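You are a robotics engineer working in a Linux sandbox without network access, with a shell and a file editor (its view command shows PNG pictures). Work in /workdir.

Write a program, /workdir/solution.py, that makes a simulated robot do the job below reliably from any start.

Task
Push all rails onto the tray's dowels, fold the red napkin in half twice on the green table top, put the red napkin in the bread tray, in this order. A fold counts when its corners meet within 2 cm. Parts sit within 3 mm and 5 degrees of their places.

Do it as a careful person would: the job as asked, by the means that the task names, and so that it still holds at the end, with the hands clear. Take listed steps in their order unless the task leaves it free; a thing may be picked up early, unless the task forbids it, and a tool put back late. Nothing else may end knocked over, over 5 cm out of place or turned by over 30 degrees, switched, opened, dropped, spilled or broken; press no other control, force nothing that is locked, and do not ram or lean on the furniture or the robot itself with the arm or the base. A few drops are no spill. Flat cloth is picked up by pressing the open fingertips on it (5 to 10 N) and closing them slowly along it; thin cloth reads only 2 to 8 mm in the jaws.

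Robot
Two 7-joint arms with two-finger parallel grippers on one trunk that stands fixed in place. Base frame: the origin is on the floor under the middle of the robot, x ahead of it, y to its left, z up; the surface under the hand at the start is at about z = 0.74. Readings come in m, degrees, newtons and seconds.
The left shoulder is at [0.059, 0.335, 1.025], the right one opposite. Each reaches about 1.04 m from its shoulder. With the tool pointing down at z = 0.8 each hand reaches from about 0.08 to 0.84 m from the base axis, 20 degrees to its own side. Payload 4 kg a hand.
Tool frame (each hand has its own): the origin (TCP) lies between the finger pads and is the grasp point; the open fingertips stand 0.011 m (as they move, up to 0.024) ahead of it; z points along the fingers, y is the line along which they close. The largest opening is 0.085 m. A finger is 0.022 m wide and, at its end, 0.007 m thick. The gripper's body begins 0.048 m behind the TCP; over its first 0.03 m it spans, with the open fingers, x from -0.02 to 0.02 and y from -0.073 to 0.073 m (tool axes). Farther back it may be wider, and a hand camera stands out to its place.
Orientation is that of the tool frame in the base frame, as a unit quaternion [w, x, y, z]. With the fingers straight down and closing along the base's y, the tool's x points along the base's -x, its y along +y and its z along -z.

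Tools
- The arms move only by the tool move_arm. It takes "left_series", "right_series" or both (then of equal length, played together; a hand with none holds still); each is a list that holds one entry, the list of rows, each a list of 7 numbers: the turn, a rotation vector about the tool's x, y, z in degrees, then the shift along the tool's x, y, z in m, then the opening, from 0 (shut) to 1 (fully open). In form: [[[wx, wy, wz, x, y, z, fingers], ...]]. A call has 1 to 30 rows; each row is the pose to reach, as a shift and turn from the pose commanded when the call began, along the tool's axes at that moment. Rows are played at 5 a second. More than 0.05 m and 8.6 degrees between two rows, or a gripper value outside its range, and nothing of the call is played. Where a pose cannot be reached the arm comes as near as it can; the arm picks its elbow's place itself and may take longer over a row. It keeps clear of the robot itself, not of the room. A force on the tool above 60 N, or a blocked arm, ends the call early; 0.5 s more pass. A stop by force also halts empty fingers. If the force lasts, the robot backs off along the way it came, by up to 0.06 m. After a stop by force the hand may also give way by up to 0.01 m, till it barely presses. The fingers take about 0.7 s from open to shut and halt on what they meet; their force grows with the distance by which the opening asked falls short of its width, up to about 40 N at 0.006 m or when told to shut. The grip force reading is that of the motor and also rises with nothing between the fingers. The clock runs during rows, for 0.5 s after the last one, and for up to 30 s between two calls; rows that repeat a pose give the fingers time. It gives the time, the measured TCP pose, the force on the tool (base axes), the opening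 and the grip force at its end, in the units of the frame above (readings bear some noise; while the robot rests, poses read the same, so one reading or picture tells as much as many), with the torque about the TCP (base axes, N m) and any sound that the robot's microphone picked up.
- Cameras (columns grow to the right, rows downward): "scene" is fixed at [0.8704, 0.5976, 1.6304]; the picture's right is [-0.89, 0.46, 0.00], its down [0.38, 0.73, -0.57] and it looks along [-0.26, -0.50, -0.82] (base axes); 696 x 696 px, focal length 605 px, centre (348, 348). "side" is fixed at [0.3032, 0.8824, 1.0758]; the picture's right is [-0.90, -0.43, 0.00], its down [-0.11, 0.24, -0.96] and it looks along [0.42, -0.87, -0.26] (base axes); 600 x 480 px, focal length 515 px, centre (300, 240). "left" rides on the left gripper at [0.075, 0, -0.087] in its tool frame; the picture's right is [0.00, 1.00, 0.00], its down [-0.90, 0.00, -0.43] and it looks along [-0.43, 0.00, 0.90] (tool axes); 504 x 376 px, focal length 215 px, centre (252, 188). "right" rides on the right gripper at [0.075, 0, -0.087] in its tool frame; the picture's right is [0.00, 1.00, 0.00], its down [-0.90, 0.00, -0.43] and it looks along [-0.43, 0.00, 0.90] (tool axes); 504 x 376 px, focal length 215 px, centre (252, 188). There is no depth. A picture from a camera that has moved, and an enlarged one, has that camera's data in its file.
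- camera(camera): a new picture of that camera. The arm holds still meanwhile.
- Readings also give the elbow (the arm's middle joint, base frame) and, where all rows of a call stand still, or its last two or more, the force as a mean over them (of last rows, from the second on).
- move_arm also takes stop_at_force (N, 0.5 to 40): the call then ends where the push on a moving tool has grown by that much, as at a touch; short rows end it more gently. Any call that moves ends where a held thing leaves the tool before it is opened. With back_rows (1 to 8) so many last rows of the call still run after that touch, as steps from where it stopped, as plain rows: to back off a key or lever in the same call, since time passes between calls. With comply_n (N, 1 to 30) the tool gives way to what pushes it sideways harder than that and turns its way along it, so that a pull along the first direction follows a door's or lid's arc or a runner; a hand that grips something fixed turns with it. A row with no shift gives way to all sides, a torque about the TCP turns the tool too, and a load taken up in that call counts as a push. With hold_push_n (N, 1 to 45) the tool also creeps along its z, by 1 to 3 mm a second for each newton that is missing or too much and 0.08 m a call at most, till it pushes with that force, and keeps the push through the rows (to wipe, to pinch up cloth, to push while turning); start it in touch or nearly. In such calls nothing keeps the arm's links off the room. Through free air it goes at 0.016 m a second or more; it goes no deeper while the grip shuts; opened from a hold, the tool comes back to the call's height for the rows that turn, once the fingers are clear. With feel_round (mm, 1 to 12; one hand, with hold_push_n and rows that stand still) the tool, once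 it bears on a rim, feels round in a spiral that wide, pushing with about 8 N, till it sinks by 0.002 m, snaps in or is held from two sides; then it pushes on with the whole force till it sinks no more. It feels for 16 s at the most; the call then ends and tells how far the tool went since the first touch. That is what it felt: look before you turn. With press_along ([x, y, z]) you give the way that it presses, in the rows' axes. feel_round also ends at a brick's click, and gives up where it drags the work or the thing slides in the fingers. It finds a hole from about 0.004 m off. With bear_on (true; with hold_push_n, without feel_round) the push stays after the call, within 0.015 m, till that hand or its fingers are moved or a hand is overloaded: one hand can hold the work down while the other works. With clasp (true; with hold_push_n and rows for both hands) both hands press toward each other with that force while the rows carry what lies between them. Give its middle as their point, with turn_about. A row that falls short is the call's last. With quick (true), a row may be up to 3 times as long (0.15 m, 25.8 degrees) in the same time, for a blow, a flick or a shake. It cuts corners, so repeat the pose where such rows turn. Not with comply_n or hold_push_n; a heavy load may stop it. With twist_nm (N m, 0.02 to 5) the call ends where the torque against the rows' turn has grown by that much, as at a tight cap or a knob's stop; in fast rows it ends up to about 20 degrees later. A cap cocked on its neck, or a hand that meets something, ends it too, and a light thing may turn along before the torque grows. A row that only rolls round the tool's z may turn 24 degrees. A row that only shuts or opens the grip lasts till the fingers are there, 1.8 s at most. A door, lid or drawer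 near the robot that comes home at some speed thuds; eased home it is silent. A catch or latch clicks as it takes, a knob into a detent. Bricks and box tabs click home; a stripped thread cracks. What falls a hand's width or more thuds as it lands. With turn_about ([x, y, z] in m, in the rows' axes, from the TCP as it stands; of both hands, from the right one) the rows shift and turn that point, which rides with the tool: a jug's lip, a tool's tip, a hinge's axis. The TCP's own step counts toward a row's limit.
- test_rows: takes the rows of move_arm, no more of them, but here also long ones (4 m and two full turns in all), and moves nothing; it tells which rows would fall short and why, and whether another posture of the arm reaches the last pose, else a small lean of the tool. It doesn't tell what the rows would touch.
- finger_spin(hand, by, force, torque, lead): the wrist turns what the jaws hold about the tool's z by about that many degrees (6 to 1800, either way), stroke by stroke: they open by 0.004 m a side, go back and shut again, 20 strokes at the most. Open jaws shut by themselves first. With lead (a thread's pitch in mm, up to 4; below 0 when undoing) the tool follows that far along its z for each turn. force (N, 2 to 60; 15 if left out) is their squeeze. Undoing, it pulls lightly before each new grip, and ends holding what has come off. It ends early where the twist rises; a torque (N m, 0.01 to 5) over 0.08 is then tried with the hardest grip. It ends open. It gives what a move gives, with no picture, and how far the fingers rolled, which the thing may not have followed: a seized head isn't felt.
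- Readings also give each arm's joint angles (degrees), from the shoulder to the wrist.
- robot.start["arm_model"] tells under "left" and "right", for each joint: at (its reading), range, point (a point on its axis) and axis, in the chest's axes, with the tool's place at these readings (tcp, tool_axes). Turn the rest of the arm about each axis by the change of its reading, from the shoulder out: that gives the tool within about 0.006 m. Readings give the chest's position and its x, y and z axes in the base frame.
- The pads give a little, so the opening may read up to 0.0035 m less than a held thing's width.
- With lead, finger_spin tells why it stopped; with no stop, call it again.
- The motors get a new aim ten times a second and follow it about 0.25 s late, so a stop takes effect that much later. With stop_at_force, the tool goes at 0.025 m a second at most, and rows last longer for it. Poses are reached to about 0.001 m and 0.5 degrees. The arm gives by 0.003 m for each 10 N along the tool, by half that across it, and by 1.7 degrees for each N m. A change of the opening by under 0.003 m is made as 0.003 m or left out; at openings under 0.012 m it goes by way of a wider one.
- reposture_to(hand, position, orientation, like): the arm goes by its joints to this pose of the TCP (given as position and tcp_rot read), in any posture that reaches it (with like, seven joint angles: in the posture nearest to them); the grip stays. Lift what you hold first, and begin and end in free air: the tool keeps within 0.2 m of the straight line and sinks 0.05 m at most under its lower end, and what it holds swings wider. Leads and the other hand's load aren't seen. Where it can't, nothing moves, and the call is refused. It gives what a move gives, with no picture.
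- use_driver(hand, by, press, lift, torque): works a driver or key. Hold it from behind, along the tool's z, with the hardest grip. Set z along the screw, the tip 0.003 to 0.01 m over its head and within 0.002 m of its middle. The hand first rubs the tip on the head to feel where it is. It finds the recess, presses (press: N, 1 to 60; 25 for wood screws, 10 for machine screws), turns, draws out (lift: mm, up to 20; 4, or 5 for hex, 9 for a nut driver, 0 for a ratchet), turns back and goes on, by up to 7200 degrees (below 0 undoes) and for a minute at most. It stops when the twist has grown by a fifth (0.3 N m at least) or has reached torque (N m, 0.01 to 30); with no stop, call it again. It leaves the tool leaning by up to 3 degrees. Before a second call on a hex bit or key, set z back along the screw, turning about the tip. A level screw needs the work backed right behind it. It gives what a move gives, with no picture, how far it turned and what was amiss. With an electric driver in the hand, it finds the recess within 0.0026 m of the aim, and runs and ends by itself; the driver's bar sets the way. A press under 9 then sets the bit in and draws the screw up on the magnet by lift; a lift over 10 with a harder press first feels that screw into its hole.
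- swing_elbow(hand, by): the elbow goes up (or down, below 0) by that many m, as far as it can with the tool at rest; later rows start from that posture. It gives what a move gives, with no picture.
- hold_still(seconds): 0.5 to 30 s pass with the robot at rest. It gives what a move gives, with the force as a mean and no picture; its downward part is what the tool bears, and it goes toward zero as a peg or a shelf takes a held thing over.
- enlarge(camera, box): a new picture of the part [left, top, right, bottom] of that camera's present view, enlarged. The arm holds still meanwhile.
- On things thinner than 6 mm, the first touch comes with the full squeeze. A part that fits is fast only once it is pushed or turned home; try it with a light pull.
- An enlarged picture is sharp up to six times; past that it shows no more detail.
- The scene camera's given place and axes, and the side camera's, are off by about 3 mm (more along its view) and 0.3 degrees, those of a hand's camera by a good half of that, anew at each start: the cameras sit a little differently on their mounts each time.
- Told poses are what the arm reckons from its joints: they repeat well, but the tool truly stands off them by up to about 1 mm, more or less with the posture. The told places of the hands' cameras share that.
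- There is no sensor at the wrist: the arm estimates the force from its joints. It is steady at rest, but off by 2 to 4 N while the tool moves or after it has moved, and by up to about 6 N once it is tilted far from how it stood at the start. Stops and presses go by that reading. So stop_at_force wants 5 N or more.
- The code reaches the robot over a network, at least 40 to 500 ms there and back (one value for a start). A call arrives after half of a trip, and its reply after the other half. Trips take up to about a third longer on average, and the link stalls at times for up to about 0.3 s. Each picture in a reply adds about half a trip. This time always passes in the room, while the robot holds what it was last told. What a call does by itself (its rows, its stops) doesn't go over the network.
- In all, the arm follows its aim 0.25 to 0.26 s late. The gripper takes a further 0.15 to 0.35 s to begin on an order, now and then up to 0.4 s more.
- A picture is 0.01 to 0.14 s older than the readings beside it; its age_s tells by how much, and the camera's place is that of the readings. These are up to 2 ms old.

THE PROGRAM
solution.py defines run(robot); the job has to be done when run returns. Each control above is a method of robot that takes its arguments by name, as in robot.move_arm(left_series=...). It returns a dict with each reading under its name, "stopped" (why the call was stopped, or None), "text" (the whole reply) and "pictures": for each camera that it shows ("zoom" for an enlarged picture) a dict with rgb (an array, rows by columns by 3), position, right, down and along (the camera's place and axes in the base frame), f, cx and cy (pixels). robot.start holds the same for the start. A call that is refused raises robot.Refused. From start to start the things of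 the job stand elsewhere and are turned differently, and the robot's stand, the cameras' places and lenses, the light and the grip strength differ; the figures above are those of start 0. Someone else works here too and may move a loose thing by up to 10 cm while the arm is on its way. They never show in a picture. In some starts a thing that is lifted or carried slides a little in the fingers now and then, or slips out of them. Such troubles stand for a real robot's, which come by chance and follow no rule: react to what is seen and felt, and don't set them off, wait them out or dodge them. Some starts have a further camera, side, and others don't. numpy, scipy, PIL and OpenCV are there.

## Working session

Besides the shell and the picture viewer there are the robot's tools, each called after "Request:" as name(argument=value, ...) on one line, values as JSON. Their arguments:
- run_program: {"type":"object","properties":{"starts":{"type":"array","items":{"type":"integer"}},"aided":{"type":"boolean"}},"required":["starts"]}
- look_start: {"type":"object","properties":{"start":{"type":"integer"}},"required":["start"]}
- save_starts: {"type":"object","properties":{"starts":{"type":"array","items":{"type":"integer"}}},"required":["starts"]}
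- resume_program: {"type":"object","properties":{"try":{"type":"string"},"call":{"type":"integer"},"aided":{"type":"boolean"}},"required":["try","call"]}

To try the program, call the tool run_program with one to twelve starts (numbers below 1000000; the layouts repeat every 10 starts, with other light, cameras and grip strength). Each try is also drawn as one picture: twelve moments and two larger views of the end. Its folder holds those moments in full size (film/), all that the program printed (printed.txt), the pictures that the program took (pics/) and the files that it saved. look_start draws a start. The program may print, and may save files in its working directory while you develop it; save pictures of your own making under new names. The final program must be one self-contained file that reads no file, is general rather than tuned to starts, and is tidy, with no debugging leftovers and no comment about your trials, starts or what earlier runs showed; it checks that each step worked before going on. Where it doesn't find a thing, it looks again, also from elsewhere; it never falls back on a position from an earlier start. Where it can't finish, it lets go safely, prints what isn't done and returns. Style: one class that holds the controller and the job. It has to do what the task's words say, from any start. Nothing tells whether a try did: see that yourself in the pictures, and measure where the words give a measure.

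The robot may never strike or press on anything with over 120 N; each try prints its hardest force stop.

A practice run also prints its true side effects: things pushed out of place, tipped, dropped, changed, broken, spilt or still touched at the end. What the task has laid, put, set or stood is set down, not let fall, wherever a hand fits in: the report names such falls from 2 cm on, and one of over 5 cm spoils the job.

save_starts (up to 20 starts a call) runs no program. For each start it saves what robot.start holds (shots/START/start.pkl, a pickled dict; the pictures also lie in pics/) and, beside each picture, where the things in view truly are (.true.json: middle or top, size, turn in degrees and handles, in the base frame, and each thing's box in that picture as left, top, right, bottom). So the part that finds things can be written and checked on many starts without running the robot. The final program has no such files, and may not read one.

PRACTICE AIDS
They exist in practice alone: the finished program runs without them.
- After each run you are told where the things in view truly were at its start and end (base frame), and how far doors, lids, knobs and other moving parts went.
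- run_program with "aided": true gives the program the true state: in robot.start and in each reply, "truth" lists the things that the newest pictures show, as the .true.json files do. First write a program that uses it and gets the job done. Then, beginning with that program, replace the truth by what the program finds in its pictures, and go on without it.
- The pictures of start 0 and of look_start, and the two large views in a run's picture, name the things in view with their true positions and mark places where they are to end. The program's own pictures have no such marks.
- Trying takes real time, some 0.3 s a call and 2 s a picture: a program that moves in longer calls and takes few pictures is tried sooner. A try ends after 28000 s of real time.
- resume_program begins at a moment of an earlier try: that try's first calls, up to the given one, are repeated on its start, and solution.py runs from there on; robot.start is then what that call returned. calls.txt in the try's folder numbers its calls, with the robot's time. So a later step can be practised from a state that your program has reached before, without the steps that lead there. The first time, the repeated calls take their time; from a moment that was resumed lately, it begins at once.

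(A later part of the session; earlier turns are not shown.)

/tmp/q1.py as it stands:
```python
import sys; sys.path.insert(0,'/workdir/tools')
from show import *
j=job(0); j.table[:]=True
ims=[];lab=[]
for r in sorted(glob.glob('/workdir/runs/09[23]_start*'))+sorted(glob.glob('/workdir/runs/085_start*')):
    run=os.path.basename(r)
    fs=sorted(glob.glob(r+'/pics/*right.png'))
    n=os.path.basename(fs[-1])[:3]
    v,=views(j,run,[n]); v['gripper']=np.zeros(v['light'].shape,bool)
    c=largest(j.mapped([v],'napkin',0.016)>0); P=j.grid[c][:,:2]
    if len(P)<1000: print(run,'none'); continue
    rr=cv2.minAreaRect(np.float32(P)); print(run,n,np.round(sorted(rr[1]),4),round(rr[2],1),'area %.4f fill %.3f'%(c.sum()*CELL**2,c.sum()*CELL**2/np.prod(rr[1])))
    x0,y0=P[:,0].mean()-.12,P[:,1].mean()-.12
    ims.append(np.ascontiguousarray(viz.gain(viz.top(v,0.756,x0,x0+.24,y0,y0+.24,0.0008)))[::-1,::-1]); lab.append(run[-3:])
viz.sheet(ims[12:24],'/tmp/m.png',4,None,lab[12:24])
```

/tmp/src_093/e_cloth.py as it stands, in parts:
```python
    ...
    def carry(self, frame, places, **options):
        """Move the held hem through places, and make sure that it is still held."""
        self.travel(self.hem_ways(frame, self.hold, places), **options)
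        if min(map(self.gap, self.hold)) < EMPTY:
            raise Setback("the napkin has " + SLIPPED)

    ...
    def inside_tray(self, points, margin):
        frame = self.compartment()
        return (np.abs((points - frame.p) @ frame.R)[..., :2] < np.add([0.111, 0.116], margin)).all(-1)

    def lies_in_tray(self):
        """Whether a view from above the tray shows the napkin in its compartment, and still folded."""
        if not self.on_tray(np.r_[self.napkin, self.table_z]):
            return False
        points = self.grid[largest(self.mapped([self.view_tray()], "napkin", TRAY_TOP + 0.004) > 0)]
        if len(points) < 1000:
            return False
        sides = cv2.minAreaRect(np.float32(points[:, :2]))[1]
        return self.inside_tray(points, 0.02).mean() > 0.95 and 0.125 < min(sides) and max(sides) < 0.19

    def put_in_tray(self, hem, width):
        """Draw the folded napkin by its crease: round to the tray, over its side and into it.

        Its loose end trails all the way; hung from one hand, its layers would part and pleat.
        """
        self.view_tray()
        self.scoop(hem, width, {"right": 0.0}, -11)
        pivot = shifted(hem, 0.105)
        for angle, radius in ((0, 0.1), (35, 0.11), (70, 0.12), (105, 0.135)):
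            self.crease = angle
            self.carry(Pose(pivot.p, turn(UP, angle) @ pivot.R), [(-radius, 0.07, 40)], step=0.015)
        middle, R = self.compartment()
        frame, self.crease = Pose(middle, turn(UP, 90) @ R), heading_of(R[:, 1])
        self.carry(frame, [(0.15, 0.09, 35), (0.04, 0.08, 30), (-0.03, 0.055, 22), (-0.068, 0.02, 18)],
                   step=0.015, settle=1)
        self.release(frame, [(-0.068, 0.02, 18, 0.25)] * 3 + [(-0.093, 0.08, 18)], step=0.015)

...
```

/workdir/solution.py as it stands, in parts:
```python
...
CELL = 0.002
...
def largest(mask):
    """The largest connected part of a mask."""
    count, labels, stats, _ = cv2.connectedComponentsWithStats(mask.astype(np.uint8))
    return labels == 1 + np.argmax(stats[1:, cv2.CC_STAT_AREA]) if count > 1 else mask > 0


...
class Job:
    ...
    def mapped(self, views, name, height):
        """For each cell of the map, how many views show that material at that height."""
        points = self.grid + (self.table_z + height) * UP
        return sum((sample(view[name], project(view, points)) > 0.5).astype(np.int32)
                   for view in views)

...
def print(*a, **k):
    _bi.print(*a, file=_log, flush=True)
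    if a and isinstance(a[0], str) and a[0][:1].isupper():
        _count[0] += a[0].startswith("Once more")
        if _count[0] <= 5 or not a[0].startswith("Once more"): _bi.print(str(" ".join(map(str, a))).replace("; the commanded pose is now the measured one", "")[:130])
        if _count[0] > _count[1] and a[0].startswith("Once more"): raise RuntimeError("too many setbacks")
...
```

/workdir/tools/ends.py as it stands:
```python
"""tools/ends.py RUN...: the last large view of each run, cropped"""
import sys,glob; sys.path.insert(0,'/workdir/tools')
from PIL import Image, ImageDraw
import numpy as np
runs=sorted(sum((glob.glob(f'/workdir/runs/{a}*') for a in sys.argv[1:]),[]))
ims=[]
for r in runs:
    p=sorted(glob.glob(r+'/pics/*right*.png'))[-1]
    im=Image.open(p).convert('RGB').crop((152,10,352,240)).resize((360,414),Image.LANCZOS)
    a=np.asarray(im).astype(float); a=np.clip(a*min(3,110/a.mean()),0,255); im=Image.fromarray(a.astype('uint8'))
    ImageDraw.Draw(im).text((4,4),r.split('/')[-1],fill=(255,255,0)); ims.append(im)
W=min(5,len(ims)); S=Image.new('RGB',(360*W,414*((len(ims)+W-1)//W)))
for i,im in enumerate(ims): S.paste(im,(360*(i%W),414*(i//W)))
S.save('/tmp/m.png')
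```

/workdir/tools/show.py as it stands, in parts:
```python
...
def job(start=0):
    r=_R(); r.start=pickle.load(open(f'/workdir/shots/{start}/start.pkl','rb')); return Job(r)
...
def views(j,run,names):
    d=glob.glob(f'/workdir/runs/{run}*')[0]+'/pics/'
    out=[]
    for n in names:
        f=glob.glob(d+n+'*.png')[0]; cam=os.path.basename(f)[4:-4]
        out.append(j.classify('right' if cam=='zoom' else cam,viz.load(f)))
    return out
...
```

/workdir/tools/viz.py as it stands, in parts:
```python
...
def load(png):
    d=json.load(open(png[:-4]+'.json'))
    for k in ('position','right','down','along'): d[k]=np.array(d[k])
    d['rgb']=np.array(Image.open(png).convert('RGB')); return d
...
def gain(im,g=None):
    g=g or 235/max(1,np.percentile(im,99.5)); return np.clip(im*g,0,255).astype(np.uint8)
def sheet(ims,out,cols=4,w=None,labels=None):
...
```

Request:
resume_program(try="093_start419", call=352, aided=true)

```text
start 419: the program ran to its end; ended at 643 s after 13 calls; force stops 0; side effects: none; picture: runs/096_start419/film.png
truly, at the start (base frame, m): short tray rail middle [0.71, 0.145, 0.755], turned 0.0 degrees; short tray rail middle [0.691, 0.04, 0.755], turned -176.0 degrees; short tray rail middle [0.672, 0.185, 0.755], turned -2.0 degrees; long tray rail middle [0.744, 0.265, 0.755], turned -6.0 degrees; long tray rail middle [0.692, 0.431, 0.755], turned -175.0 degrees; red napkin middle [0.696, -0.126, 0.754], its own corners [[0.732, -0.104, 0.741], [0.778, -0.134, 0.766], [0.67, -0.257, 0.741], [0.6, -0.018, 0.741]], 37% lying open; green table top top [0.77, -0.08, 0.74], turned -90.0 degrees; bread tray inside top [0.675, -0.415, 0.752], turned -90.0 degrees
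truly, at the end (base frame, m): short tray rail middle [0.799, -0.426, 0.767], turned -93.0 degrees; short tray rail middle [0.87, -0.43, 0.767], turned 87.0 degrees; short tray rail middle [0.559, -0.413, 0.767], turned -93.0 degrees; long tray rail middle [0.708, -0.547, 0.767], turned -3.0 degrees; long tray rail middle [0.721, -0.295, 0.767], turned 177.0 degrees; red napkin middle [0.674, -0.41, 0.755], its own corners [[0.753, -0.338, 0.758], [0.746, -0.327, 0.753], [0.747, -0.327, 0.753], [0.747, -0.327, 0.76]], 26% lying open; green table top top [0.77, -0.08, 0.74], turned -90.0 degrees; bread tray inside top [0.679, -0.42, 0.752], turned -93.0 degrees; bread tray middle [0.714, -0.422, 0.758], turned -93.0 degrees
Bench [0.499  0.0003 0.7395] -0.025671079395659213
End   napkin [[753,-338,758],[746,-327,753],[747,-327,753],[747,-327,760]] open 0.26 pairs [ 1  7  7 12 13 13]
END call 13 t 642.4
```

```bash
cd /workdir; for r in runs/084_start* runs/081_start* runs/091_start* runs/096*; do echo $r $(grep -E "gaps.*\{right: P" $r/log.txt | grep -e "-11\. " | tail -1 | cut -c1-40) $(grep "pairs" $r/log.txt | tail -1 | sed 's/.*pairs//'); done; python3 - <<'E'
import sys; sys.path.insert(0,'/workdir/tools')
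from viz import *
fs=[sorted(glob.glob('/workdir/runs/096_start419/pics/*zoom.png'))[-1],'/workdir/runs/093_start419/pics/398_right.png','/workdir/runs/093_start405/pics/394_right.png',sorted(glob.glob('/workdir/runs/093_start407/pics/*right.png'))[-4]]
sheet([gain(load(f)['rgb']) for f in fs],'/tmp/m.png',2,600,[f.split('/')[-1][:-4] for f in fs])
E
```

```text
runs/084_start120 gaps [0.0851, 0.0028] {right: P([ 0 [ 3 3 7 7 10 10]
runs/084_start121 gaps [0.0851, 0.0028] {right: P([ 0 [2 3 6 7 8 8]
runs/084_start122 gaps [0.0848, 0.0112] {right: P([ 0 [ 3 10 10 12 12 14]
runs/084_start123 gaps [0.0848, 0.0032] {right: P([ 0 [ 3 6 9 10 12 13]
runs/084_start124 gaps [0.0853, 0.0024] {right: P([ 0 [2 3 6 6 8 9]
runs/084_start125 gaps [0.0848, 0.0032] {right: P([0. [ 2 4 6 9 10 13]
runs/084_start126 gaps [0.0848, 0.0027] {right: P([ 0 [2 2 8 8 9 9]
runs/084_start127 gaps [0.0853, 0.0027] {right: P([0. [3 4 4 5 6 8]
runs/084_start128 gaps [0.0853, 0.0029] {right: P([0. [2 3 3 4 5 5]
runs/084_start129 gaps [0.0851, 0.0029] {right: P([0. [3 3 3 5 5 7]
runs/084_start134 gaps [0.0852, 0.0024] {right: P([0. [1 2 2 3 4 4]
runs/084_start136 gaps [0.0851, 0.0029] {right: P([0. [2 3 4 6 7 9]
runs/081_start100 gaps [0.0851, 0.0027] {right: P([ 0 [2 5 5 6 6 8]
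runs/081_start101 gaps [0.0851, 0.0029] {right: P([ 0 [2 4 4 6 7 8]
runs/081_start102 gaps [0.0851, 0.0029] {right: P([ 0 [ 2 4 6 8 8 10]
runs/081_start103 gaps [0.0853, 0.0024] {right: P([ 0 [1 2 3 4 7 8]
runs/081_start104 gaps [0.0851, 0.0023] {right: P([0. [ 4 4 5 8 9 12]
runs/081_start105 gaps [0.0853, 0.0029] {right: P([ 0 [ 3 6 8 9 10 11]
runs/081_start106 [2 3 4 5 7 7]
runs/081_start107 gaps [0.0852, 0.0032] {right: P([0. [1 2 3 4 5 7]
runs/081_start108 gaps [0.0852, 0.0027] {right: P([0. [ 1 4 6 7 9 10]
runs/081_start109 gaps [0.0846, 0.0031] {right: P([ 0 [3 3 4 4 7 7]
runs/081_start114 gaps [0.0847, 0.0025] {right: P([0. [1 2 2 3 4 4]
runs/081_start116 [1 1 6 6 6 6]
runs/091_start140 [ 18 131 141 254 261 350]
runs/091_start141 [128 135 164 237 286 358]
runs/091_start142 [185 277 312 321 382 395]
runs/091_start144 gaps [0.0851, 0.0027] {right: P([0. [ 3 10 18 18 19 20]
runs/091_start145 gaps [0.0847, 0.0025] {right: P([ 0 [1 5 5 5 7 8]
runs/091_start148 [147 151 180 186 192 319]
runs/091_start154 gaps [0.0851, 0.0026] {right: P([ 0 [ 4 5 8 9 10 15]
runs/091_start159 gaps [0.0852, 0.0028] {right: P([ 0 [ 3 5 9 10 10 13]
runs/096_start419 gaps [0.0848, 0.0095] {right: P([ 0.0 [ 1 7 7 12 13 13]
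```

View /tmp/m.png

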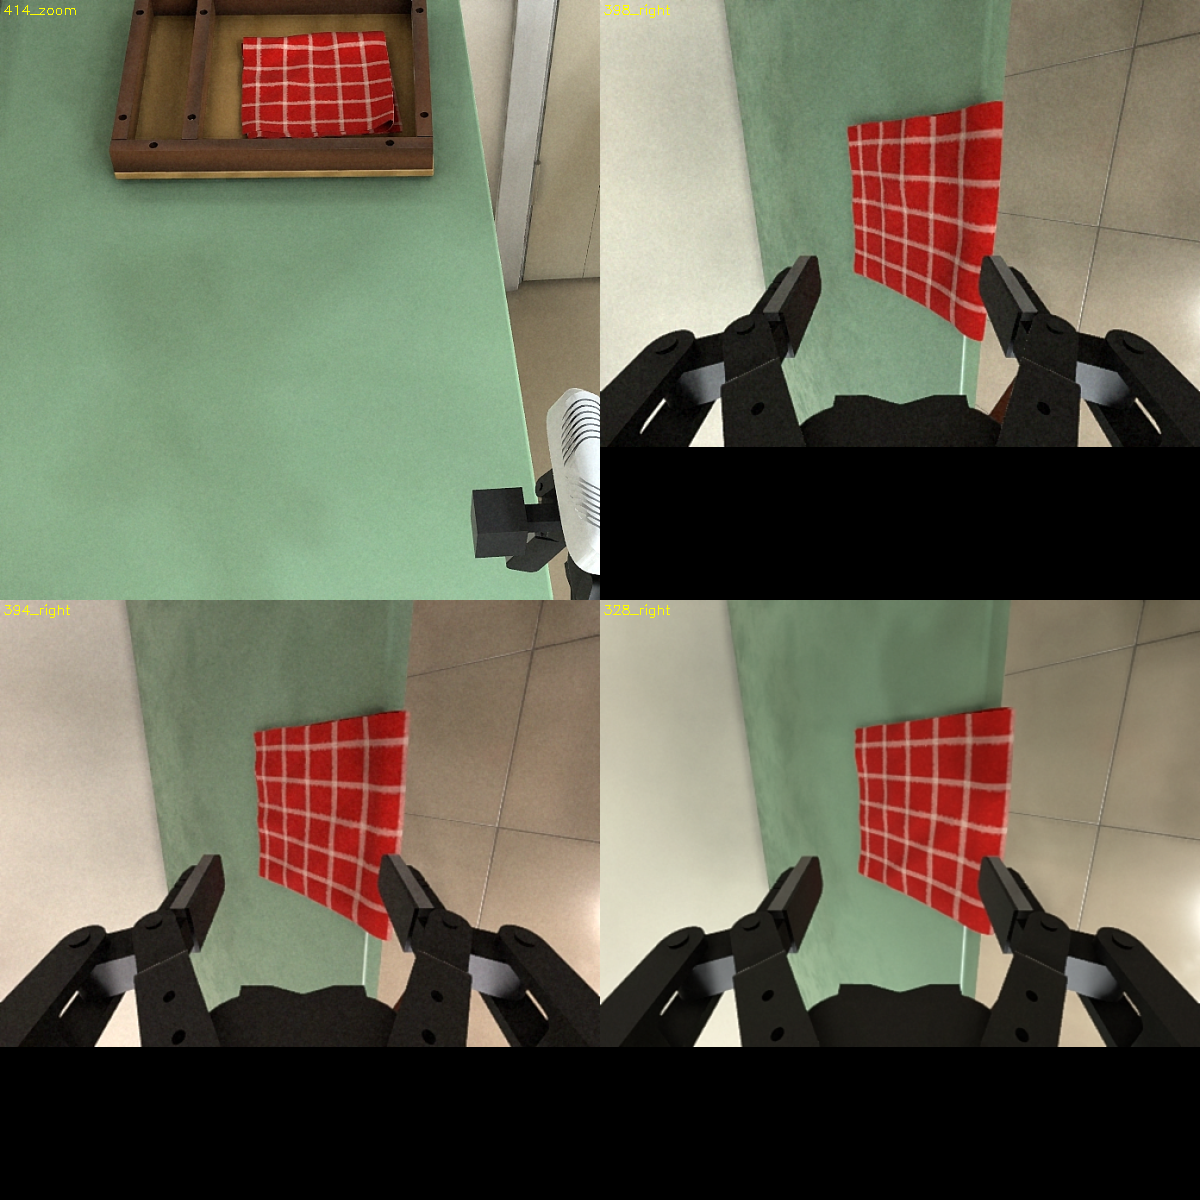

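```bash
cd /workdir; python3 - <<'E'
p='src/e_cloth.py'; s=open(p).read()
def rep(a,b):
    global s
    assert s.count(a)==1,a
    s=s.replace(a,b)
rep('''"""Whether a view from above the tray shows the napkin in its compartment, and still folded."""''',
    '''"""Whether a view from above shows the napkin in its compartment, folded, its layers flush."""''')
rep('''        return self.inside_tray(points, 0.02).mean() > 0.95 and 0.125 < min(sides) and max(sides) < 0.19
''','''        return (self.inside_tray(points, 0.02).mean() > 0.95 and 0.125 < min(sides) and max(sides) < 0.18
                and len(points) * CELL ** 2 > 0.94 * np.prod(sides))
''')
rep('''        Its loose end trails all the way; hung from one hand, its layers would part and pleat.
''','''        It trails low all the way; hung from one hand, its layers would part and pleat.
''')
rep("[(-radius, 0.07, 40)]","[(-radius, 0.05, 40)]")
rep('''        self.carry(frame, [(0.15, 0.09, 35), (0.04, 0.08, 30), (-0.03, 0.055, 22), (-0.068, 0.02, 18)],
                   step=0.015, settle=1)''','''        self.carry(frame, [(0.165, 0.058, 40), (0.04, 0.058, 32), (-0.03, 0.048, 22),
                           (-0.068, 0.02, 18)], step=0.015, settle=1)''')
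open(p,'w').write(s)
E
tools/build.sh ""; diff solution_093.py solution.py; awk 'length>105' solution.py; python3 -c "import ast;ast.parse(open('solution.py').read())"; cp solution.py solution_097.py
python3 - <<'E'
import sys; sys.path.insert(0,'/workdir/tools')
from show import *
j=job(0); j.table[:]=True
r='/workdir/runs/095_start419'; n=os.path.basename(sorted(glob.glob(r+'/pics/*right.png'))[-1])[:3]
v,=views(j,'095_start419',[n]); c=largest(j.mapped([v],'napkin',0.016)>0); rr=cv2.minAreaRect(np.float32(j.grid[c][:,:2])); print(n,rr[1],c.sum()*CELL**2/np.prod(rr[1]))
E
```

```text
1590c1590
<         """Whether a view from above the tray shows the napkin in its compartment, and still folded."""
---
>         """Whether a view from above shows the napkin in its compartment, folded, its layers flush."""
1597c1597,1598
<         return self.inside_tray(points, 0.02).mean() > 0.95 and 0.125 < min(sides) and max(sides) < 0.19
---
>         return (self.inside_tray(points, 0.02).mean() > 0.95 and 0.125 < min(sides) and max(sides) < 0.18
>                 and len(points) * CELL ** 2 > 0.94 * np.prod(sides))
1602c1603
<         Its loose end trails all the way; hung from one hand, its layers would part and pleat.
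---
>         It trails low all the way; hung from one hand, its layers would part and pleat.
1609c1610
<             self.carry(Pose(pivot.p, turn(UP, angle) @ pivot.R), [(-radius, 0.07, 40)], step=0.015)
---
>             self.carry(Pose(pivot.p, turn(UP, angle) @ pivot.R), [(-radius, 0.05, 40)], step=0.015)
1612,1613c1613,1614
<         self.carry(frame, [(0.15, 0.09, 35), (0.04, 0.08, 30), (-0.03, 0.055, 22), (-0.068, 0.02, 18)],
<                    step=0.015, settle=1)
---
>         self.carry(frame, [(0.165, 0.058, 40), (0.04, 0.058, 32), (-0.03, 0.048, 22),
>                            (-0.068, 0.02, 18)], step=0.015, settle=1)
437 (0.16934587061405182, 0.16873230040073395) 0.9513504389919664
```

Request:
run_program(starts=[500,501,502,503,504,505,506,507,508,509], aided=false)

```text
start 500: the program ran to its end; ended at 552 s after 307 calls; force stops 0; side effects: none; picture: runs/097_start500/film.png
truly, at the start (base frame, m): short tray rail middle [0.644, 0.134, 0.755], turned 4.0 degrees; short tray rail middle [0.663, 0.295, 0.755], turned -179.0 degrees; short tray rail middle [0.706, 0.21, 0.755], turned 12.0 degrees; long tray rail middle [0.709, 0.053, 0.755], turned 8.0 degrees; long tray rail middle [0.765, 0.38, 0.755], turned 3.0 degrees; red napkin middle [0.696, -0.08, 0.758], its own corners [[0.727, -0.055, 0.741], [0.767, -0.117, 0.759], [0.688, -0.214, 0.741], [0.616, 0.012, 0.741]], 32% lying open; green table top top [0.77, -0.08, 0.74], turned -90.0 degrees; bread tray inside top [0.675, -0.415, 0.752], turned -90.0 degrees; bread tray middle [0.71, -0.415, 0.758], turned -90.0 degrees
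truly, at the end (base frame, m): short tray rail middle [0.869, -0.428, 0.767], turned -92.0 degrees; short tray rail middle [0.557, -0.415, 0.767], turned 88.0 degrees; short tray rail middle [0.798, -0.425, 0.767], turned -92.0 degrees; long tray rail middle [0.708, -0.548, 0.767], turned -2.0 degrees; long tray rail middle [0.719, -0.296, 0.767], turned -2.0 degrees; red napkin middle [0.678, -0.42, 0.754], its own corners [[0.755, -0.342, 0.753], [0.756, -0.346, 0.757], [0.755, -0.341, 0.758], [0.756, -0.341, 0.756]], 26% lying open; green table top top [0.77, -0.08, 0.74], turned -90.0 degrees; bread tray inside top [0.678, -0.42, 0.752], turned -92.0 degrees; bread tray middle [0.713, -0.422, 0.758], turned -92.0 degrees
The rails are on their dowels, and the folded napkin lies in the tray.

start 501: the program ran to its end; ended at 614 s after 313 calls; force stops 0; side effects: none; picture: runs/097_start501/film.png
truly, at the start (base frame, m): short tray rail middle [0.658, 0.085, 0.755], turned -162.0 degrees; short tray rail middle [0.747, 0.191, 0.755], turned 179.0 degrees; short tray rail middle [0.71, 0.241, 0.755], turned 0.0 degrees; long tray rail middle [0.72, 0.303, 0.755], turned -8.0 degrees; long tray rail middle [0.691, 0.423, 0.755], turned -13.0 degrees; red napkin middle [0.696, -0.08, 0.758], its own corners [[0.727, -0.055, 0.741], [0.767, -0.117, 0.759], [0.688, -0.214, 0.741], [0.616, 0.012, 0.741]], 32% lying open; green table top top [0.77, -0.08, 0.74], turned -90.0 degrees; bread tray inside top [0.675, -0.415, 0.752], turned -90.0 degrees; bread tray middle [0.71, -0.415, 0.758], turned -90.0 degrees
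truly, at the end (base frame, m): short tray rail middle [0.869, -0.43, 0.767], turned 87.0 degrees; short tray rail middle [0.798, -0.426, 0.767], turned 87.0 degrees; short tray rail middle [0.558, -0.415, 0.767], turned -92.0 degrees; long tray rail middle [0.707, -0.548, 0.767], turned -3.0 degrees; long tray rail middle [0.719, -0.297, 0.767], turned -3.0 degrees; red napkin middle [0.677, -0.422, 0.754], its own corners [[0.754, -0.345, 0.753], [0.754, -0.344, 0.758], [0.755, -0.344, 0.757], [0.751, -0.343, 0.753]], 25% lying open; green table top top [0.77, -0.08, 0.74], turned -90.0 degrees; bread tray inside top [0.678, -0.421, 0.752], turned -93.0 degrees; bread tray middle [0.713, -0.422, 0.758], turned -93.0 degrees
The rails are on their dowels, and the folded napkin lies in the tray.

start 502: the program ran to its end; ended at 678 s after 370 calls; force stops 0; side effects: none; picture: runs/097_start502/film.png
truly, at the start (base frame, m): short tray rail middle [0.731, 0.133, 0.755], turned 172.0 degrees; short tray rail middle [0.701, 0.193, 0.755], turned 5.0 degrees; short tray rail middle [0.691, 0.261, 0.755], turned 3.0 degrees; long tray rail middle [0.739, 0.313, 0.755], turned -2.0 degrees; long tray rail middle [0.78, 0.397, 0.755], turned 9.0 degrees; red napkin middle [0.689, -0.113, 0.753], its own corners [[0.724, -0.092, 0.74], [0.78, -0.139, 0.757], [0.687, -0.262, 0.741], [0.578, -0.015, 0.741]], 38% lying open; green table top top [0.77, -0.08, 0.74], turned -90.0 degrees; bread tray inside top [0.675, -0.415, 0.752], turned -90.0 degrees; bread tray middle [0.71, -0.415, 0.758], turned -90.0 degrees
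truly, at the end (base frame, m): short tray rail middle [0.797, -0.424, 0.767], turned 88.0 degrees; short tray rail middle [0.868, -0.427, 0.767], turned -92.0 degrees; short tray rail middle [0.557, -0.415, 0.767], turned -92.0 degrees; long tray rail middle [0.707, -0.548, 0.767], turned -2.0 degrees; long tray rail middle [0.717, -0.296, 0.767], turned -2.0 degrees; red napkin middle [0.675, -0.421, 0.755], its own corners [[0.751, -0.343, 0.753], [0.752, -0.343, 0.755], [0.754, -0.345, 0.76], [0.753, -0.344, 0.753]], 26% lying open; green table top top [0.77, -0.08, 0.74], turned -90.0 degrees; bread tray inside top [0.677, -0.42, 0.752], turned -92.0 degrees; bread tray middle [0.712, -0.421, 0.758], turned -92.0 degrees
Once more: stopped in row 11 (right hand): the held thing left the tool; the commanded pose is now the measured one
Once more: stopped in row 12 (left hand): the held thing left the tool; the commanded pose is now the measured one
The rails are on their dowels, and the folded napkin lies in the tray.

start 503: the program ran to its end; ended at 623 s after 374 calls; force stops 0; side effects: none; picture: runs/097_start503/film.png
truly, at the start (base frame, m): short tray rail middle [0.714, 0.057, 0.755], turned 26.0 degrees; short tray rail middle [0.641, 0.372, 0.755], turned -151.0 degrees; short tray rail middle [0.694, 0.165, 0.755], turned 12.0 degrees; long tray rail middle [0.701, 0.235, 0.755], turned -4.0 degrees; long tray rail middle [0.726, 0.281, 0.755], turned -1.0 degrees; red napkin middle [0.696, -0.13, 0.758], its own corners [[0.727, -0.105, 0.741], [0.767, -0.167, 0.759], [0.688, -0.264, 0.741], [0.616, -0.038, 0.741]], 32% lying open; green table top top [0.77, -0.13, 0.74], turned -90.0 degrees; bread tray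 inside top [0.675, -0.465, 0.752], turned -90.0 degrees; bread tray middle [0.71, -0.465, 0.758], turned -90.0 degrees
truly, at the end (base frame, m): short tray rail middle [0.868, -0.474, 0.767], turned -92.0 degrees; short tray rail middle [0.557, -0.465, 0.767], turned 89.0 degrees; short tray rail middle [0.797, -0.472, 0.767], turned -92.0 degrees; long tray rail middle [0.709, -0.596, 0.767], turned -1.0 degrees; long tray rail middle [0.716, -0.344, 0.767], turned -2.0 degrees; red napkin middle [0.68, -0.463, 0.754], its own corners [[0.758, -0.386, 0.753], [0.757, -0.387, 0.756], [0.758, -0.386, 0.755], [0.756, -0.385, 0.755]], 25% lying open; green table top top [0.77, -0.13, 0.74], turned -90.0 degrees; bread tray inside top [0.677, -0.468, 0.752], turned -92.0 degrees; bread tray middle [0.713, -0.469, 0.758], turned -92.0 degrees
Once more: stopped in row 5 (right hand): the held thing left the tool; the commanded pose is now the measured one
Once more: stopped in row 4 (right hand): the held thing left the tool; the commanded pose is now the measured one
Once more: stopped in row 5 (right hand): the held thing left the tool; the commanded pose is now the measured one
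The rails are on their dowels, and the folded napkin lies in the tray.

start 504: the program ran to its end; ended at 618 s after 358 calls; force stops 0; side effects: none; picture: runs/097_start504/film.png
truly, at the start (base frame, m): short tray rail middle [0.707, -0.051, 0.755], turned -1.0 degrees; short tray rail middle [0.811, 0.026, 0.755], turned 6.0 degrees; short tray rail middle [0.693, 0.123, 0.755], turned -167.0 degrees; long tray rail middle [0.71, 0.189, 0.755], turned 0.0 degrees; long tray rail middle [0.777, 0.321, 0.755], turned 2.0 degrees; red napkin middle [0.634, -0.218, 0.755], its own corners [[0.674, -0.182, 0.741], [0.724, -0.252, 0.76], [0.641, -0.31, 0.741], [0.537, -0.122, 0.742]], 36% lying open; green table top top [0.77, -0.18, 0.74], turned -90.0 degrees; bread tray inside top [0.675, -0.515, 0.752], turned -90.0 degrees; bread tray middle [0.71, -0.515, 0.758], turned -90.0 degrees
truly, at the end (base frame, m): short tray rail middle [0.866, -0.518, 0.767], turned -91.0 degrees; short tray rail middle [0.554, -0.515, 0.767], turned -90.0 degrees; short tray rail middle [0.795, -0.517, 0.767], turned 89.0 degrees; long tray rail middle [0.709, -0.642, 0.767], turned -1.0 degrees; long tray rail middle [0.712, -0.39, 0.767], turned -1.0 degrees; red napkin middle [0.669, -0.515, 0.755], its own corners [[0.745, -0.435, 0.754], [0.743, -0.434, 0.754], [0.745, -0.438, 0.757], [0.746, -0.435, 0.753]], 26% lying open; green table top top [0.77, -0.18, 0.74], turned -90.0 degrees; bread tray inside top [0.675, -0.516, 0.752], turned -91.0 degrees; bread tray middle [0.71, -0.516, 0.758], turned -91.0 degrees
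Once more: the jaws did not close on the rail
Once more: it found no way there; nothing moved
The rails are on their dowels, and the folded napkin lies in the tray.

start 505: the program ran to its end; ended at 661 s after 321 calls; force stops 0; side effects: none; picture: runs/097_start505/film.png
truly, at the start (base frame, m): short tray rail middle [0.709, 0.079, 0.755], turned 175.0 degrees; short tray rail middle [0.717, 0.154, 0.755], turned 12.0 degrees; short tray rail middle [0.645, 0.233, 0.755], turned 3.0 degrees; long tray rail middle [0.736, 0.31, 0.755], turned -7.0 degrees; long tray rail middle [0.739, 0.38, 0.755], turned 176.0 degrees; red napkin middle [0.696, -0.08, 0.758], its own corners [[0.727, -0.055, 0.741], [0.767, -0.117, 0.759], [0.688, -0.214, 0.741], [0.616, 0.012, 0.741]], 32% lying open; green table top top [0.77, -0.08, 0.74], turned -90.0 degrees; bread tray inside top [0.675, -0.415, 0.752], turned -90.0 degrees
truly, at the end (base frame, m): short tray rail middle [0.867, -0.423, 0.767], turned 89.0 degrees; short tray rail middle [0.796, -0.421, 0.767], turned -92.0 degrees; short tray rail middle [0.556, -0.414, 0.767], turned -92.0 degrees; long tray rail middle [0.707, -0.544, 0.767], turned -2.0 degrees; long tray rail middle [0.715, -0.293, 0.767], turned 178.0 degrees; red napkin middle [0.674, -0.414, 0.754], its own corners [[0.752, -0.334, 0.753], [0.752, -0.336, 0.758], [0.753, -0.336, 0.758], [0.749, -0.333, 0.753]], 26% lying open; green table top top [0.77, -0.08, 0.74], turned -90.0 degrees; bread tray inside top [0.676, -0.418, 0.752], turned -92.0 degrees; bread tray middle [0.711, -0.419, 0.758], turned -92.0 degrees
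Once more: the jaws did not close on the rail
The rails are on their dowels, and the folded napkin lies in the tray.

start 506: the program ran to its end; ended at 724 s after 323 calls; force stops 0; side effects: none; picture: runs/097_start506/film.png
truly, at the start (base frame, m): short tray rail middle [0.667, 0.16, 0.755], turned -16.0 degrees; short tray rail middle [0.724, 0.508, 0.755], turned -177.0 degrees; short tray rail middle [0.641, 0.263, 0.755], turned -17.0 degrees; long tray rail middle [0.741, 0.343, 0.755], turned 4.0 degrees; long tray rail middle [0.71, 0.387, 0.755], turned 0.0 degrees; red napkin middle [0.696, -0.03, 0.758], its own corners [[0.727, -0.005, 0.741], [0.767, -0.067, 0.759], [0.688, -0.164, 0.741], [0.616, 0.062, 0.741]], 32% lying open; green table top top [0.77, -0.03, 0.74], turned -90.0 degrees; bread tray inside top [0.675, -0.365, 0.752], turned -90.0 degrees
truly, at the end (base frame, m): short tray rail middle [0.866, -0.372, 0.767], turned -91.0 degrees; short tray rail middle [0.555, -0.365, 0.767], turned 89.0 degrees; short tray rail middle [0.795, -0.371, 0.767], turned -91.0 degrees; long tray rail middle [0.709, -0.495, 0.767], turned -1.0 degrees; long tray rail middle [0.713, -0.243, 0.767], turned -1.0 degrees; red napkin middle [0.673, -0.376, 0.755], its own corners [[0.754, -0.303, 0.753], [0.755, -0.302, 0.757], [0.755, -0.299, 0.757], [0.754, -0.307, 0.754]], 25% lying open; green table top top [0.77, -0.03, 0.74], turned -90.0 degrees; bread tray inside top [0.675, -0.368, 0.752], turned -91.0 degrees; bread tray middle [0.711, -0.369, 0.758], turned -91.0 degrees
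The rails are on their dowels, and the folded napkin lies in the tray.

start 507: the program ran to its end; ended at 639 s after 382 calls; force stops 0; side effects: none; picture: runs/097_start507/film.png
truly, at the start (base frame, m): short tray rail middle [0.693, 0.104, 0.755], turned 164.0 degrees; short tray rail middle [0.675, 0.19, 0.755], turned -2.0 degrees; short tray rail middle [0.747, 0.251, 0.755], turned -2.0 degrees; long tray rail middle [0.733, 0.306, 0.755], turned 4.0 degrees; long tray rail middle [0.815, 0.382, 0.755], turned -7.0 degrees; red napkin middle [0.659, -0.129, 0.753], its own corners [[0.69, -0.109, 0.741], [0.746, -0.174, 0.756], [0.667, -0.251, 0.742], [0.57, -0.011, 0.741]], 35% lying open; green table top top [0.77, -0.08, 0.74], turned -90.0 degrees; bread tray inside top [0.675, -0.415, 0.752], turned -90.0 degrees; bread tray middle [0.71, -0.415, 0.758], turned -90.0 degrees
truly, at the end (base frame, m): short tray rail middle [0.869, -0.42, 0.767], turned 89.0 degrees; short tray rail middle [0.798, -0.419, 0.767], turned -91.0 degrees; short tray rail middle [0.557, -0.415, 0.767], turned -91.0 degrees; long tray rail middle [0.711, -0.543, 0.767], turned -1.0 degrees; long tray rail middle [0.715, -0.292, 0.767], turned -1.0 degrees; red napkin middle [0.68, -0.412, 0.755], its own corners [[0.762, -0.34, 0.753], [0.761, -0.339, 0.758], [0.761, -0.337, 0.757], [0.758, -0.335, 0.755]], 26% lying open; green table top top [0.77, -0.08, 0.74], turned -90.0 degrees; bread tray inside top [0.677, -0.417, 0.752], turned -91.0 degrees; bread tray middle [0.713, -0.418, 0.758], turned -91.0 degrees
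Once more: stopped in row 5 (right hand): the held thing left the tool; the commanded pose is now the measured one
Once more: stopped in row 20 (right hand): the held thing left the tool; the commanded pose is now the measured one
Once more: stopped in row 7 (right hand): the held thing left the tool; the commanded pose is now the measured one
Once more: the jaws did not close on the rail
The rails are on their dowels, and the folded napkin lies in the tray.

start 508: the program ran to its end; ended at 629 s after 336 calls; force stops 0; side effects: none; picture: runs/097_start508/film.png
truly, at the start (base frame, m): short tray rail middle [0.71, 0.095, 0.755], turned 0.0 degrees; short tray rail middle [0.72, 0.144, 0.755], turned -171.0 degrees; short tray rail middle [0.688, 0.043, 0.755], turned -9.0 degrees; long tray rail middle [0.752, 0.25, 0.755], turned -5.0 degrees; long tray rail middle [0.729, 0.364, 0.755], turned 176.0 degrees; red napkin middle [0.696, -0.13, 0.758], its own corners [[0.727, -0.105, 0.741], [0.767, -0.167, 0.759], [0.688, -0.264, 0.741], [0.616, -0.038, 0.741]], 32% lying open; green table top top [0.77, -0.13, 0.74], turned -90.0 degrees; bread tray inside top [0.675, -0.465, 0.752], turned -90.0 degrees; bread tray middle [0.71, -0.465, 0.758], turned -90.0 degrees
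truly, at the end (base frame, m): short tray rail middle [0.795, -0.471, 0.767], turned -92.0 degrees; short tray rail middle [0.555, -0.463, 0.767], turned 88.0 degrees; short tray rail middle [0.866, -0.474, 0.767], turned -92.0 degrees; long tray rail middle [0.706, -0.594, 0.767], turned -2.0 degrees; long tray rail middle [0.715, -0.343, 0.767], turned 178.0 degrees; red napkin middle [0.677, -0.464, 0.754], its own corners [[0.754, -0.385, 0.753], [0.753, -0.388, 0.755], [0.756, -0.385, 0.754], [0.754, -0.384, 0.754]], 25% lying open; green table top top [0.77, -0.13, 0.74], turned -90.0 degrees; bread tray inside top [0.675, -0.467, 0.752], turned -92.0 degrees; bread tray middle [0.711, -0.468, 0.758], turned -92.0 degrees
Once more: stopped in row 13 (left hand): the held thing left the tool; the commanded pose is now the measured one
Once more: it found no way there; nothing moved
The rails are on their dowels, and the folded napkin lies in the tray.

start 509: the program ran to its end; ended at 598 s after 311 calls; force stops 0; side effects: none; picture: runs/097_start509/film.png
truly, at the start (base frame, m): short tray rail middle [0.71, 0.145, 0.755], turned 0.0 degrees; short tray rail middle [0.691, 0.04, 0.755], turned -176.0 degrees; short tray rail middle [0.672, 0.185, 0.755], turned -2.0 degrees; long tray rail middle [0.744, 0.265, 0.755], turned -6.0 degrees; long tray rail middle [0.692, 0.431, 0.755], turned -175.0 degrees; red napkin middle [0.696, -0.126, 0.754], its own corners [[0.732, -0.104, 0.741], [0.778, -0.134, 0.766], [0.67, -0.257, 0.741], [0.6, -0.018, 0.741]], 37% lying open; green table top top [0.77, -0.08, 0.74], turned -90.0 degrees; bread tray inside top [0.675, -0.415, 0.752], turned -90.0 degrees
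truly, at the end (base frame, m): short tray rail middle [0.798, -0.427, 0.767], turned -93.0 degrees; short tray rail middle [0.869, -0.43, 0.767], turned 87.0 degrees; short tray rail middle [0.557, -0.415, 0.767], turned -93.0 degrees; long tray rail middle [0.707, -0.548, 0.767], turned -3.0 degrees; long tray rail middle [0.719, -0.297, 0.767], turned 177.0 degrees; red napkin middle [0.68, -0.418, 0.754], its own corners [[0.759, -0.342, 0.753], [0.758, -0.343, 0.758], [0.759, -0.339, 0.756], [0.759, -0.34, 0.755]], 26% lying open; green table top top [0.77, -0.08, 0.74], turned -90.0 degrees; bread tray inside top [0.678, -0.421, 0.752], turned -93.0 degrees; bread tray middle [0.713, -0.422, 0.758], turned -93.0 degrees
Once more: the jaws did not close on the rail
The rails are on their dowels, and the folded napkin lies in the tray.
```

```bash
cd /workdir; python3 - <<'E'
import numpy as np, itertools
D={500:([(.869,-.428,-92),(.557,-.415,88),(.798,-.425,-92),(.708,-.548,-2),(.719,-.296,-2)],(.713,-.422,-92),[[.755,-.342,.753],[.756,-.346,.757],[.755,-.341,.758],[.756,-.341,.756]]),
501:([(.869,-.43,87),(.798,-.426,87),(.558,-.415,-92),(.707,-.548,-3),(.719,-.297,-3)],(.713,-.422,-93),[[.754,-.345,.753],[.754,-.344,.758],[.755,-.344,.757],[.751,-.343,.753]]),
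502:([(.797,-.424,88),(.868,-.427,-92),(.557,-.415,-92),(.707,-.548,-2),(.717,-.296,-2)],(.712,-.421,-92),[[.751,-.343,.753],[.752,-.343,.755],[.754,-.345,.76],[.753,-.344,.753]]),
503:([(.868,-.474,-92),(.557,-.465,89),(.797,-.472,-92),(.709,-.596,-1),(.716,-.344,-2)],(.713,-.469,-92),[[.758,-.386,.753],[.757,-.387,.756],[.758,-.386,.755],[.756,-.385,.755]]),
504:([(.866,-.518,-91),(.554,-.515,-90),(.795,-.517,89),(.709,-.642,-1),(.712,-.39,-1)],(.71,-.516,-91),[[.745,-.435,.754],[.743,-.434,.754],[.745,-.438,.757],[.746,-.435,.753]]),
505:([(.867,-.423,89),(.796,-.421,-92),(.556,-.414,-92),(.707,-.544,-2),(.715,-.293,178)],(.711,-.419,-92),[[.752,-.334,.753],[.752,-.336,.758],[.753,-.336,.758],[.749,-.333,.753]]),
506:([(.866,-.372,-91),(.555,-.365,89),(.795,-.371,-91),(.709,-.495,-1),(.713,-.243,-1)],(.711,-.369,-91),[[.754,-.303,.753],[.755,-.302,.757],[.755,-.299,.757],[.754,-.307,.754]]),
507:([(.869,-.42,89),(.798,-.419,-91),(.557,-.415,-91),(.711,-.543,-1),(.715,-.292,-1)],(.713,-.418,-91),[[.762,-.34,.753],[.761,-.339,.758],[.761,-.337,.757],[.758,-.335,.755]]),
508:([(.795,-.471,-92),(.555,-.463,88),(.866,-.474,-92),(.706,-.594,-2),(.715,-.343,178)],(.711,-.468,-92),[[.754,-.385,.753],[.753,-.388,.755],[.756,-.385,.754],[.754,-.384,.754]]),
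509:([(.798,-.427,-93),(.869,-.43,87),(.557,-.415,-93),(.707,-.548,-3),(.719,-.297,177)],(.713,-.422,-93),[[.759,-.342,.753],[.758,-.343,.758],[.759,-.339,.756],[.759,-.34,.755]])}
S=np.array([(.156,0),(.085,0),(-.156,0),(0,-.126),(0,.126)])
for k,(rails,(x,y,a),c) in D.items():
    t=np.radians(a+90); R=np.array([[np.cos(t),-np.sin(t)],[np.sin(t),np.cos(t)]]); P=S@R.T+[x,y]
    d=np.linalg.norm(np.array(rails)[:,None,:2]-P,axis=-1)
    print(k,'slots',len(set(d.argmin(1))),'rail mm %.1f'%(1000*d.min(1).max()),'deg',max(abs((r[2]-a+45)%90-45) for r in rails),'corners mm %.1f'%(1000*max(np.linalg.norm(np.subtract(p,q)) for p,q in itertools.combinations(c,2))))
E
python3 tools/ends.py 097; cmp solution.py solution_097.py && cmp solution.py runs/097_start500/solution.py && echo "solution.py is the tested file"; grep -nE "open\(|truth|pickle|debug|start [0-9]" solution.py
```

```text
500 slots 5 rail mm 1.6 deg 0 corners mm 5.7
501 slots 5 rail mm 1.4 deg 1 corners mm 5.9
502 slots 5 rail mm 1.2 deg 0 corners mm 7.9
503 slots 5 rail mm 1.7 deg 1 corners mm 3.3
504 slots 5 rail mm 1.7 deg 1 corners mm 5.4
505 slots 5 rail mm 1.4 deg 1 corners mm 7.1
506 slots 5 rail mm 1.3 deg 0 corners mm 8.6
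507 slots 5 rail mm 1.0 deg 0 corners mm 6.7
508 slots 5 rail mm 1.1 deg 0 corners mm 4.4
509 slots 5 rail mm 1.2 deg 0 corners mm 5.2
solution.py is the tested file
1254:            if self.half_open():
1262:    def half_open(self):
1265:    def lies_open(self, view):
1310:            self.folds = 0 if self.lies_open(view) else None
1490:        if len(corners) != 1 or not self.half_open():
```

View /tmp/m.png

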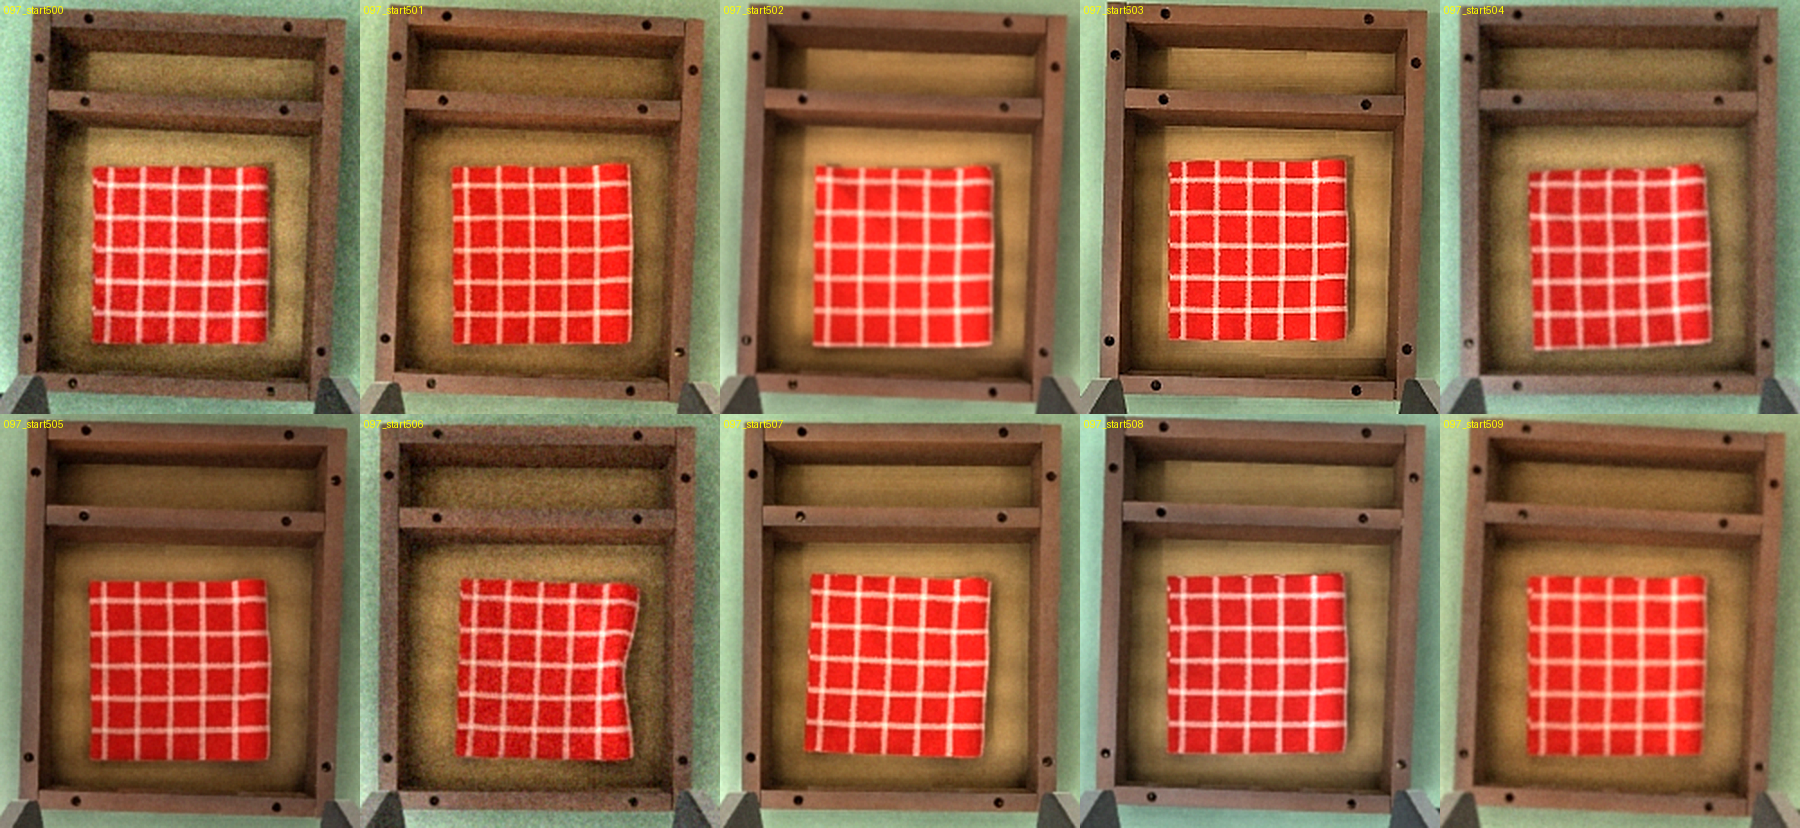

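```bash
cd /workdir; sed -e "s#sorted(glob.glob('/workdir/runs/09\[23\]_start\*'))+sorted(glob.glob('/workdir/runs/085_start\*'))#sorted(glob.glob('/workdir/runs/097_start*'))#" -e '/viz.sheet/d' /tmp/q1.py > /tmp/q4.py; python3 /tmp/q4.py; cat runs/097_start*/printed.txt | sed 's/stopped in row [0-9]* ([a-z]* hand)://' | cut -c1-60 | sort | uniq -c; cmp solution.py runs/097_start509/solution.py && echo unchanged
```

```text
097_start500 347 [0.162 0.162] 90.0 area 0.0258 fill 0.982
097_start501 354 [0.164 0.164] 0.0 area 0.0262 fill 0.975
097_start502 413 [0.162 0.162] -0.0 area 0.0261 fill 0.995
097_start503 416 [0.162 0.162] 90.0 area 0.0262 fill 0.999
097_start504 401 [0.163  0.1637] 1.7 area 0.0257 fill 0.961
097_start505 363 [0.1642 0.1653] 0.8 area 0.0265 fill 0.975
097_start506 367 [0.163  0.1646] 87.4 area 0.0254 fill 0.948
097_start507 425 [0.1648 0.1658] 87.6 area 0.0264 fill 0.968
097_start508 380 [0.162 0.164] 90.0 area 0.0264 fill 0.994
097_start509 351 [0.162 0.164] 90.0 area 0.0259 fill 0.974
      9 Once more:  the held thing left the tool; the commanded pose
      2 Once more: it found no way there; nothing moved
      4 Once more: the jaws did not close on the rail
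     10 The rails are on their dowels, and the folded napkin lies in
unchanged
```

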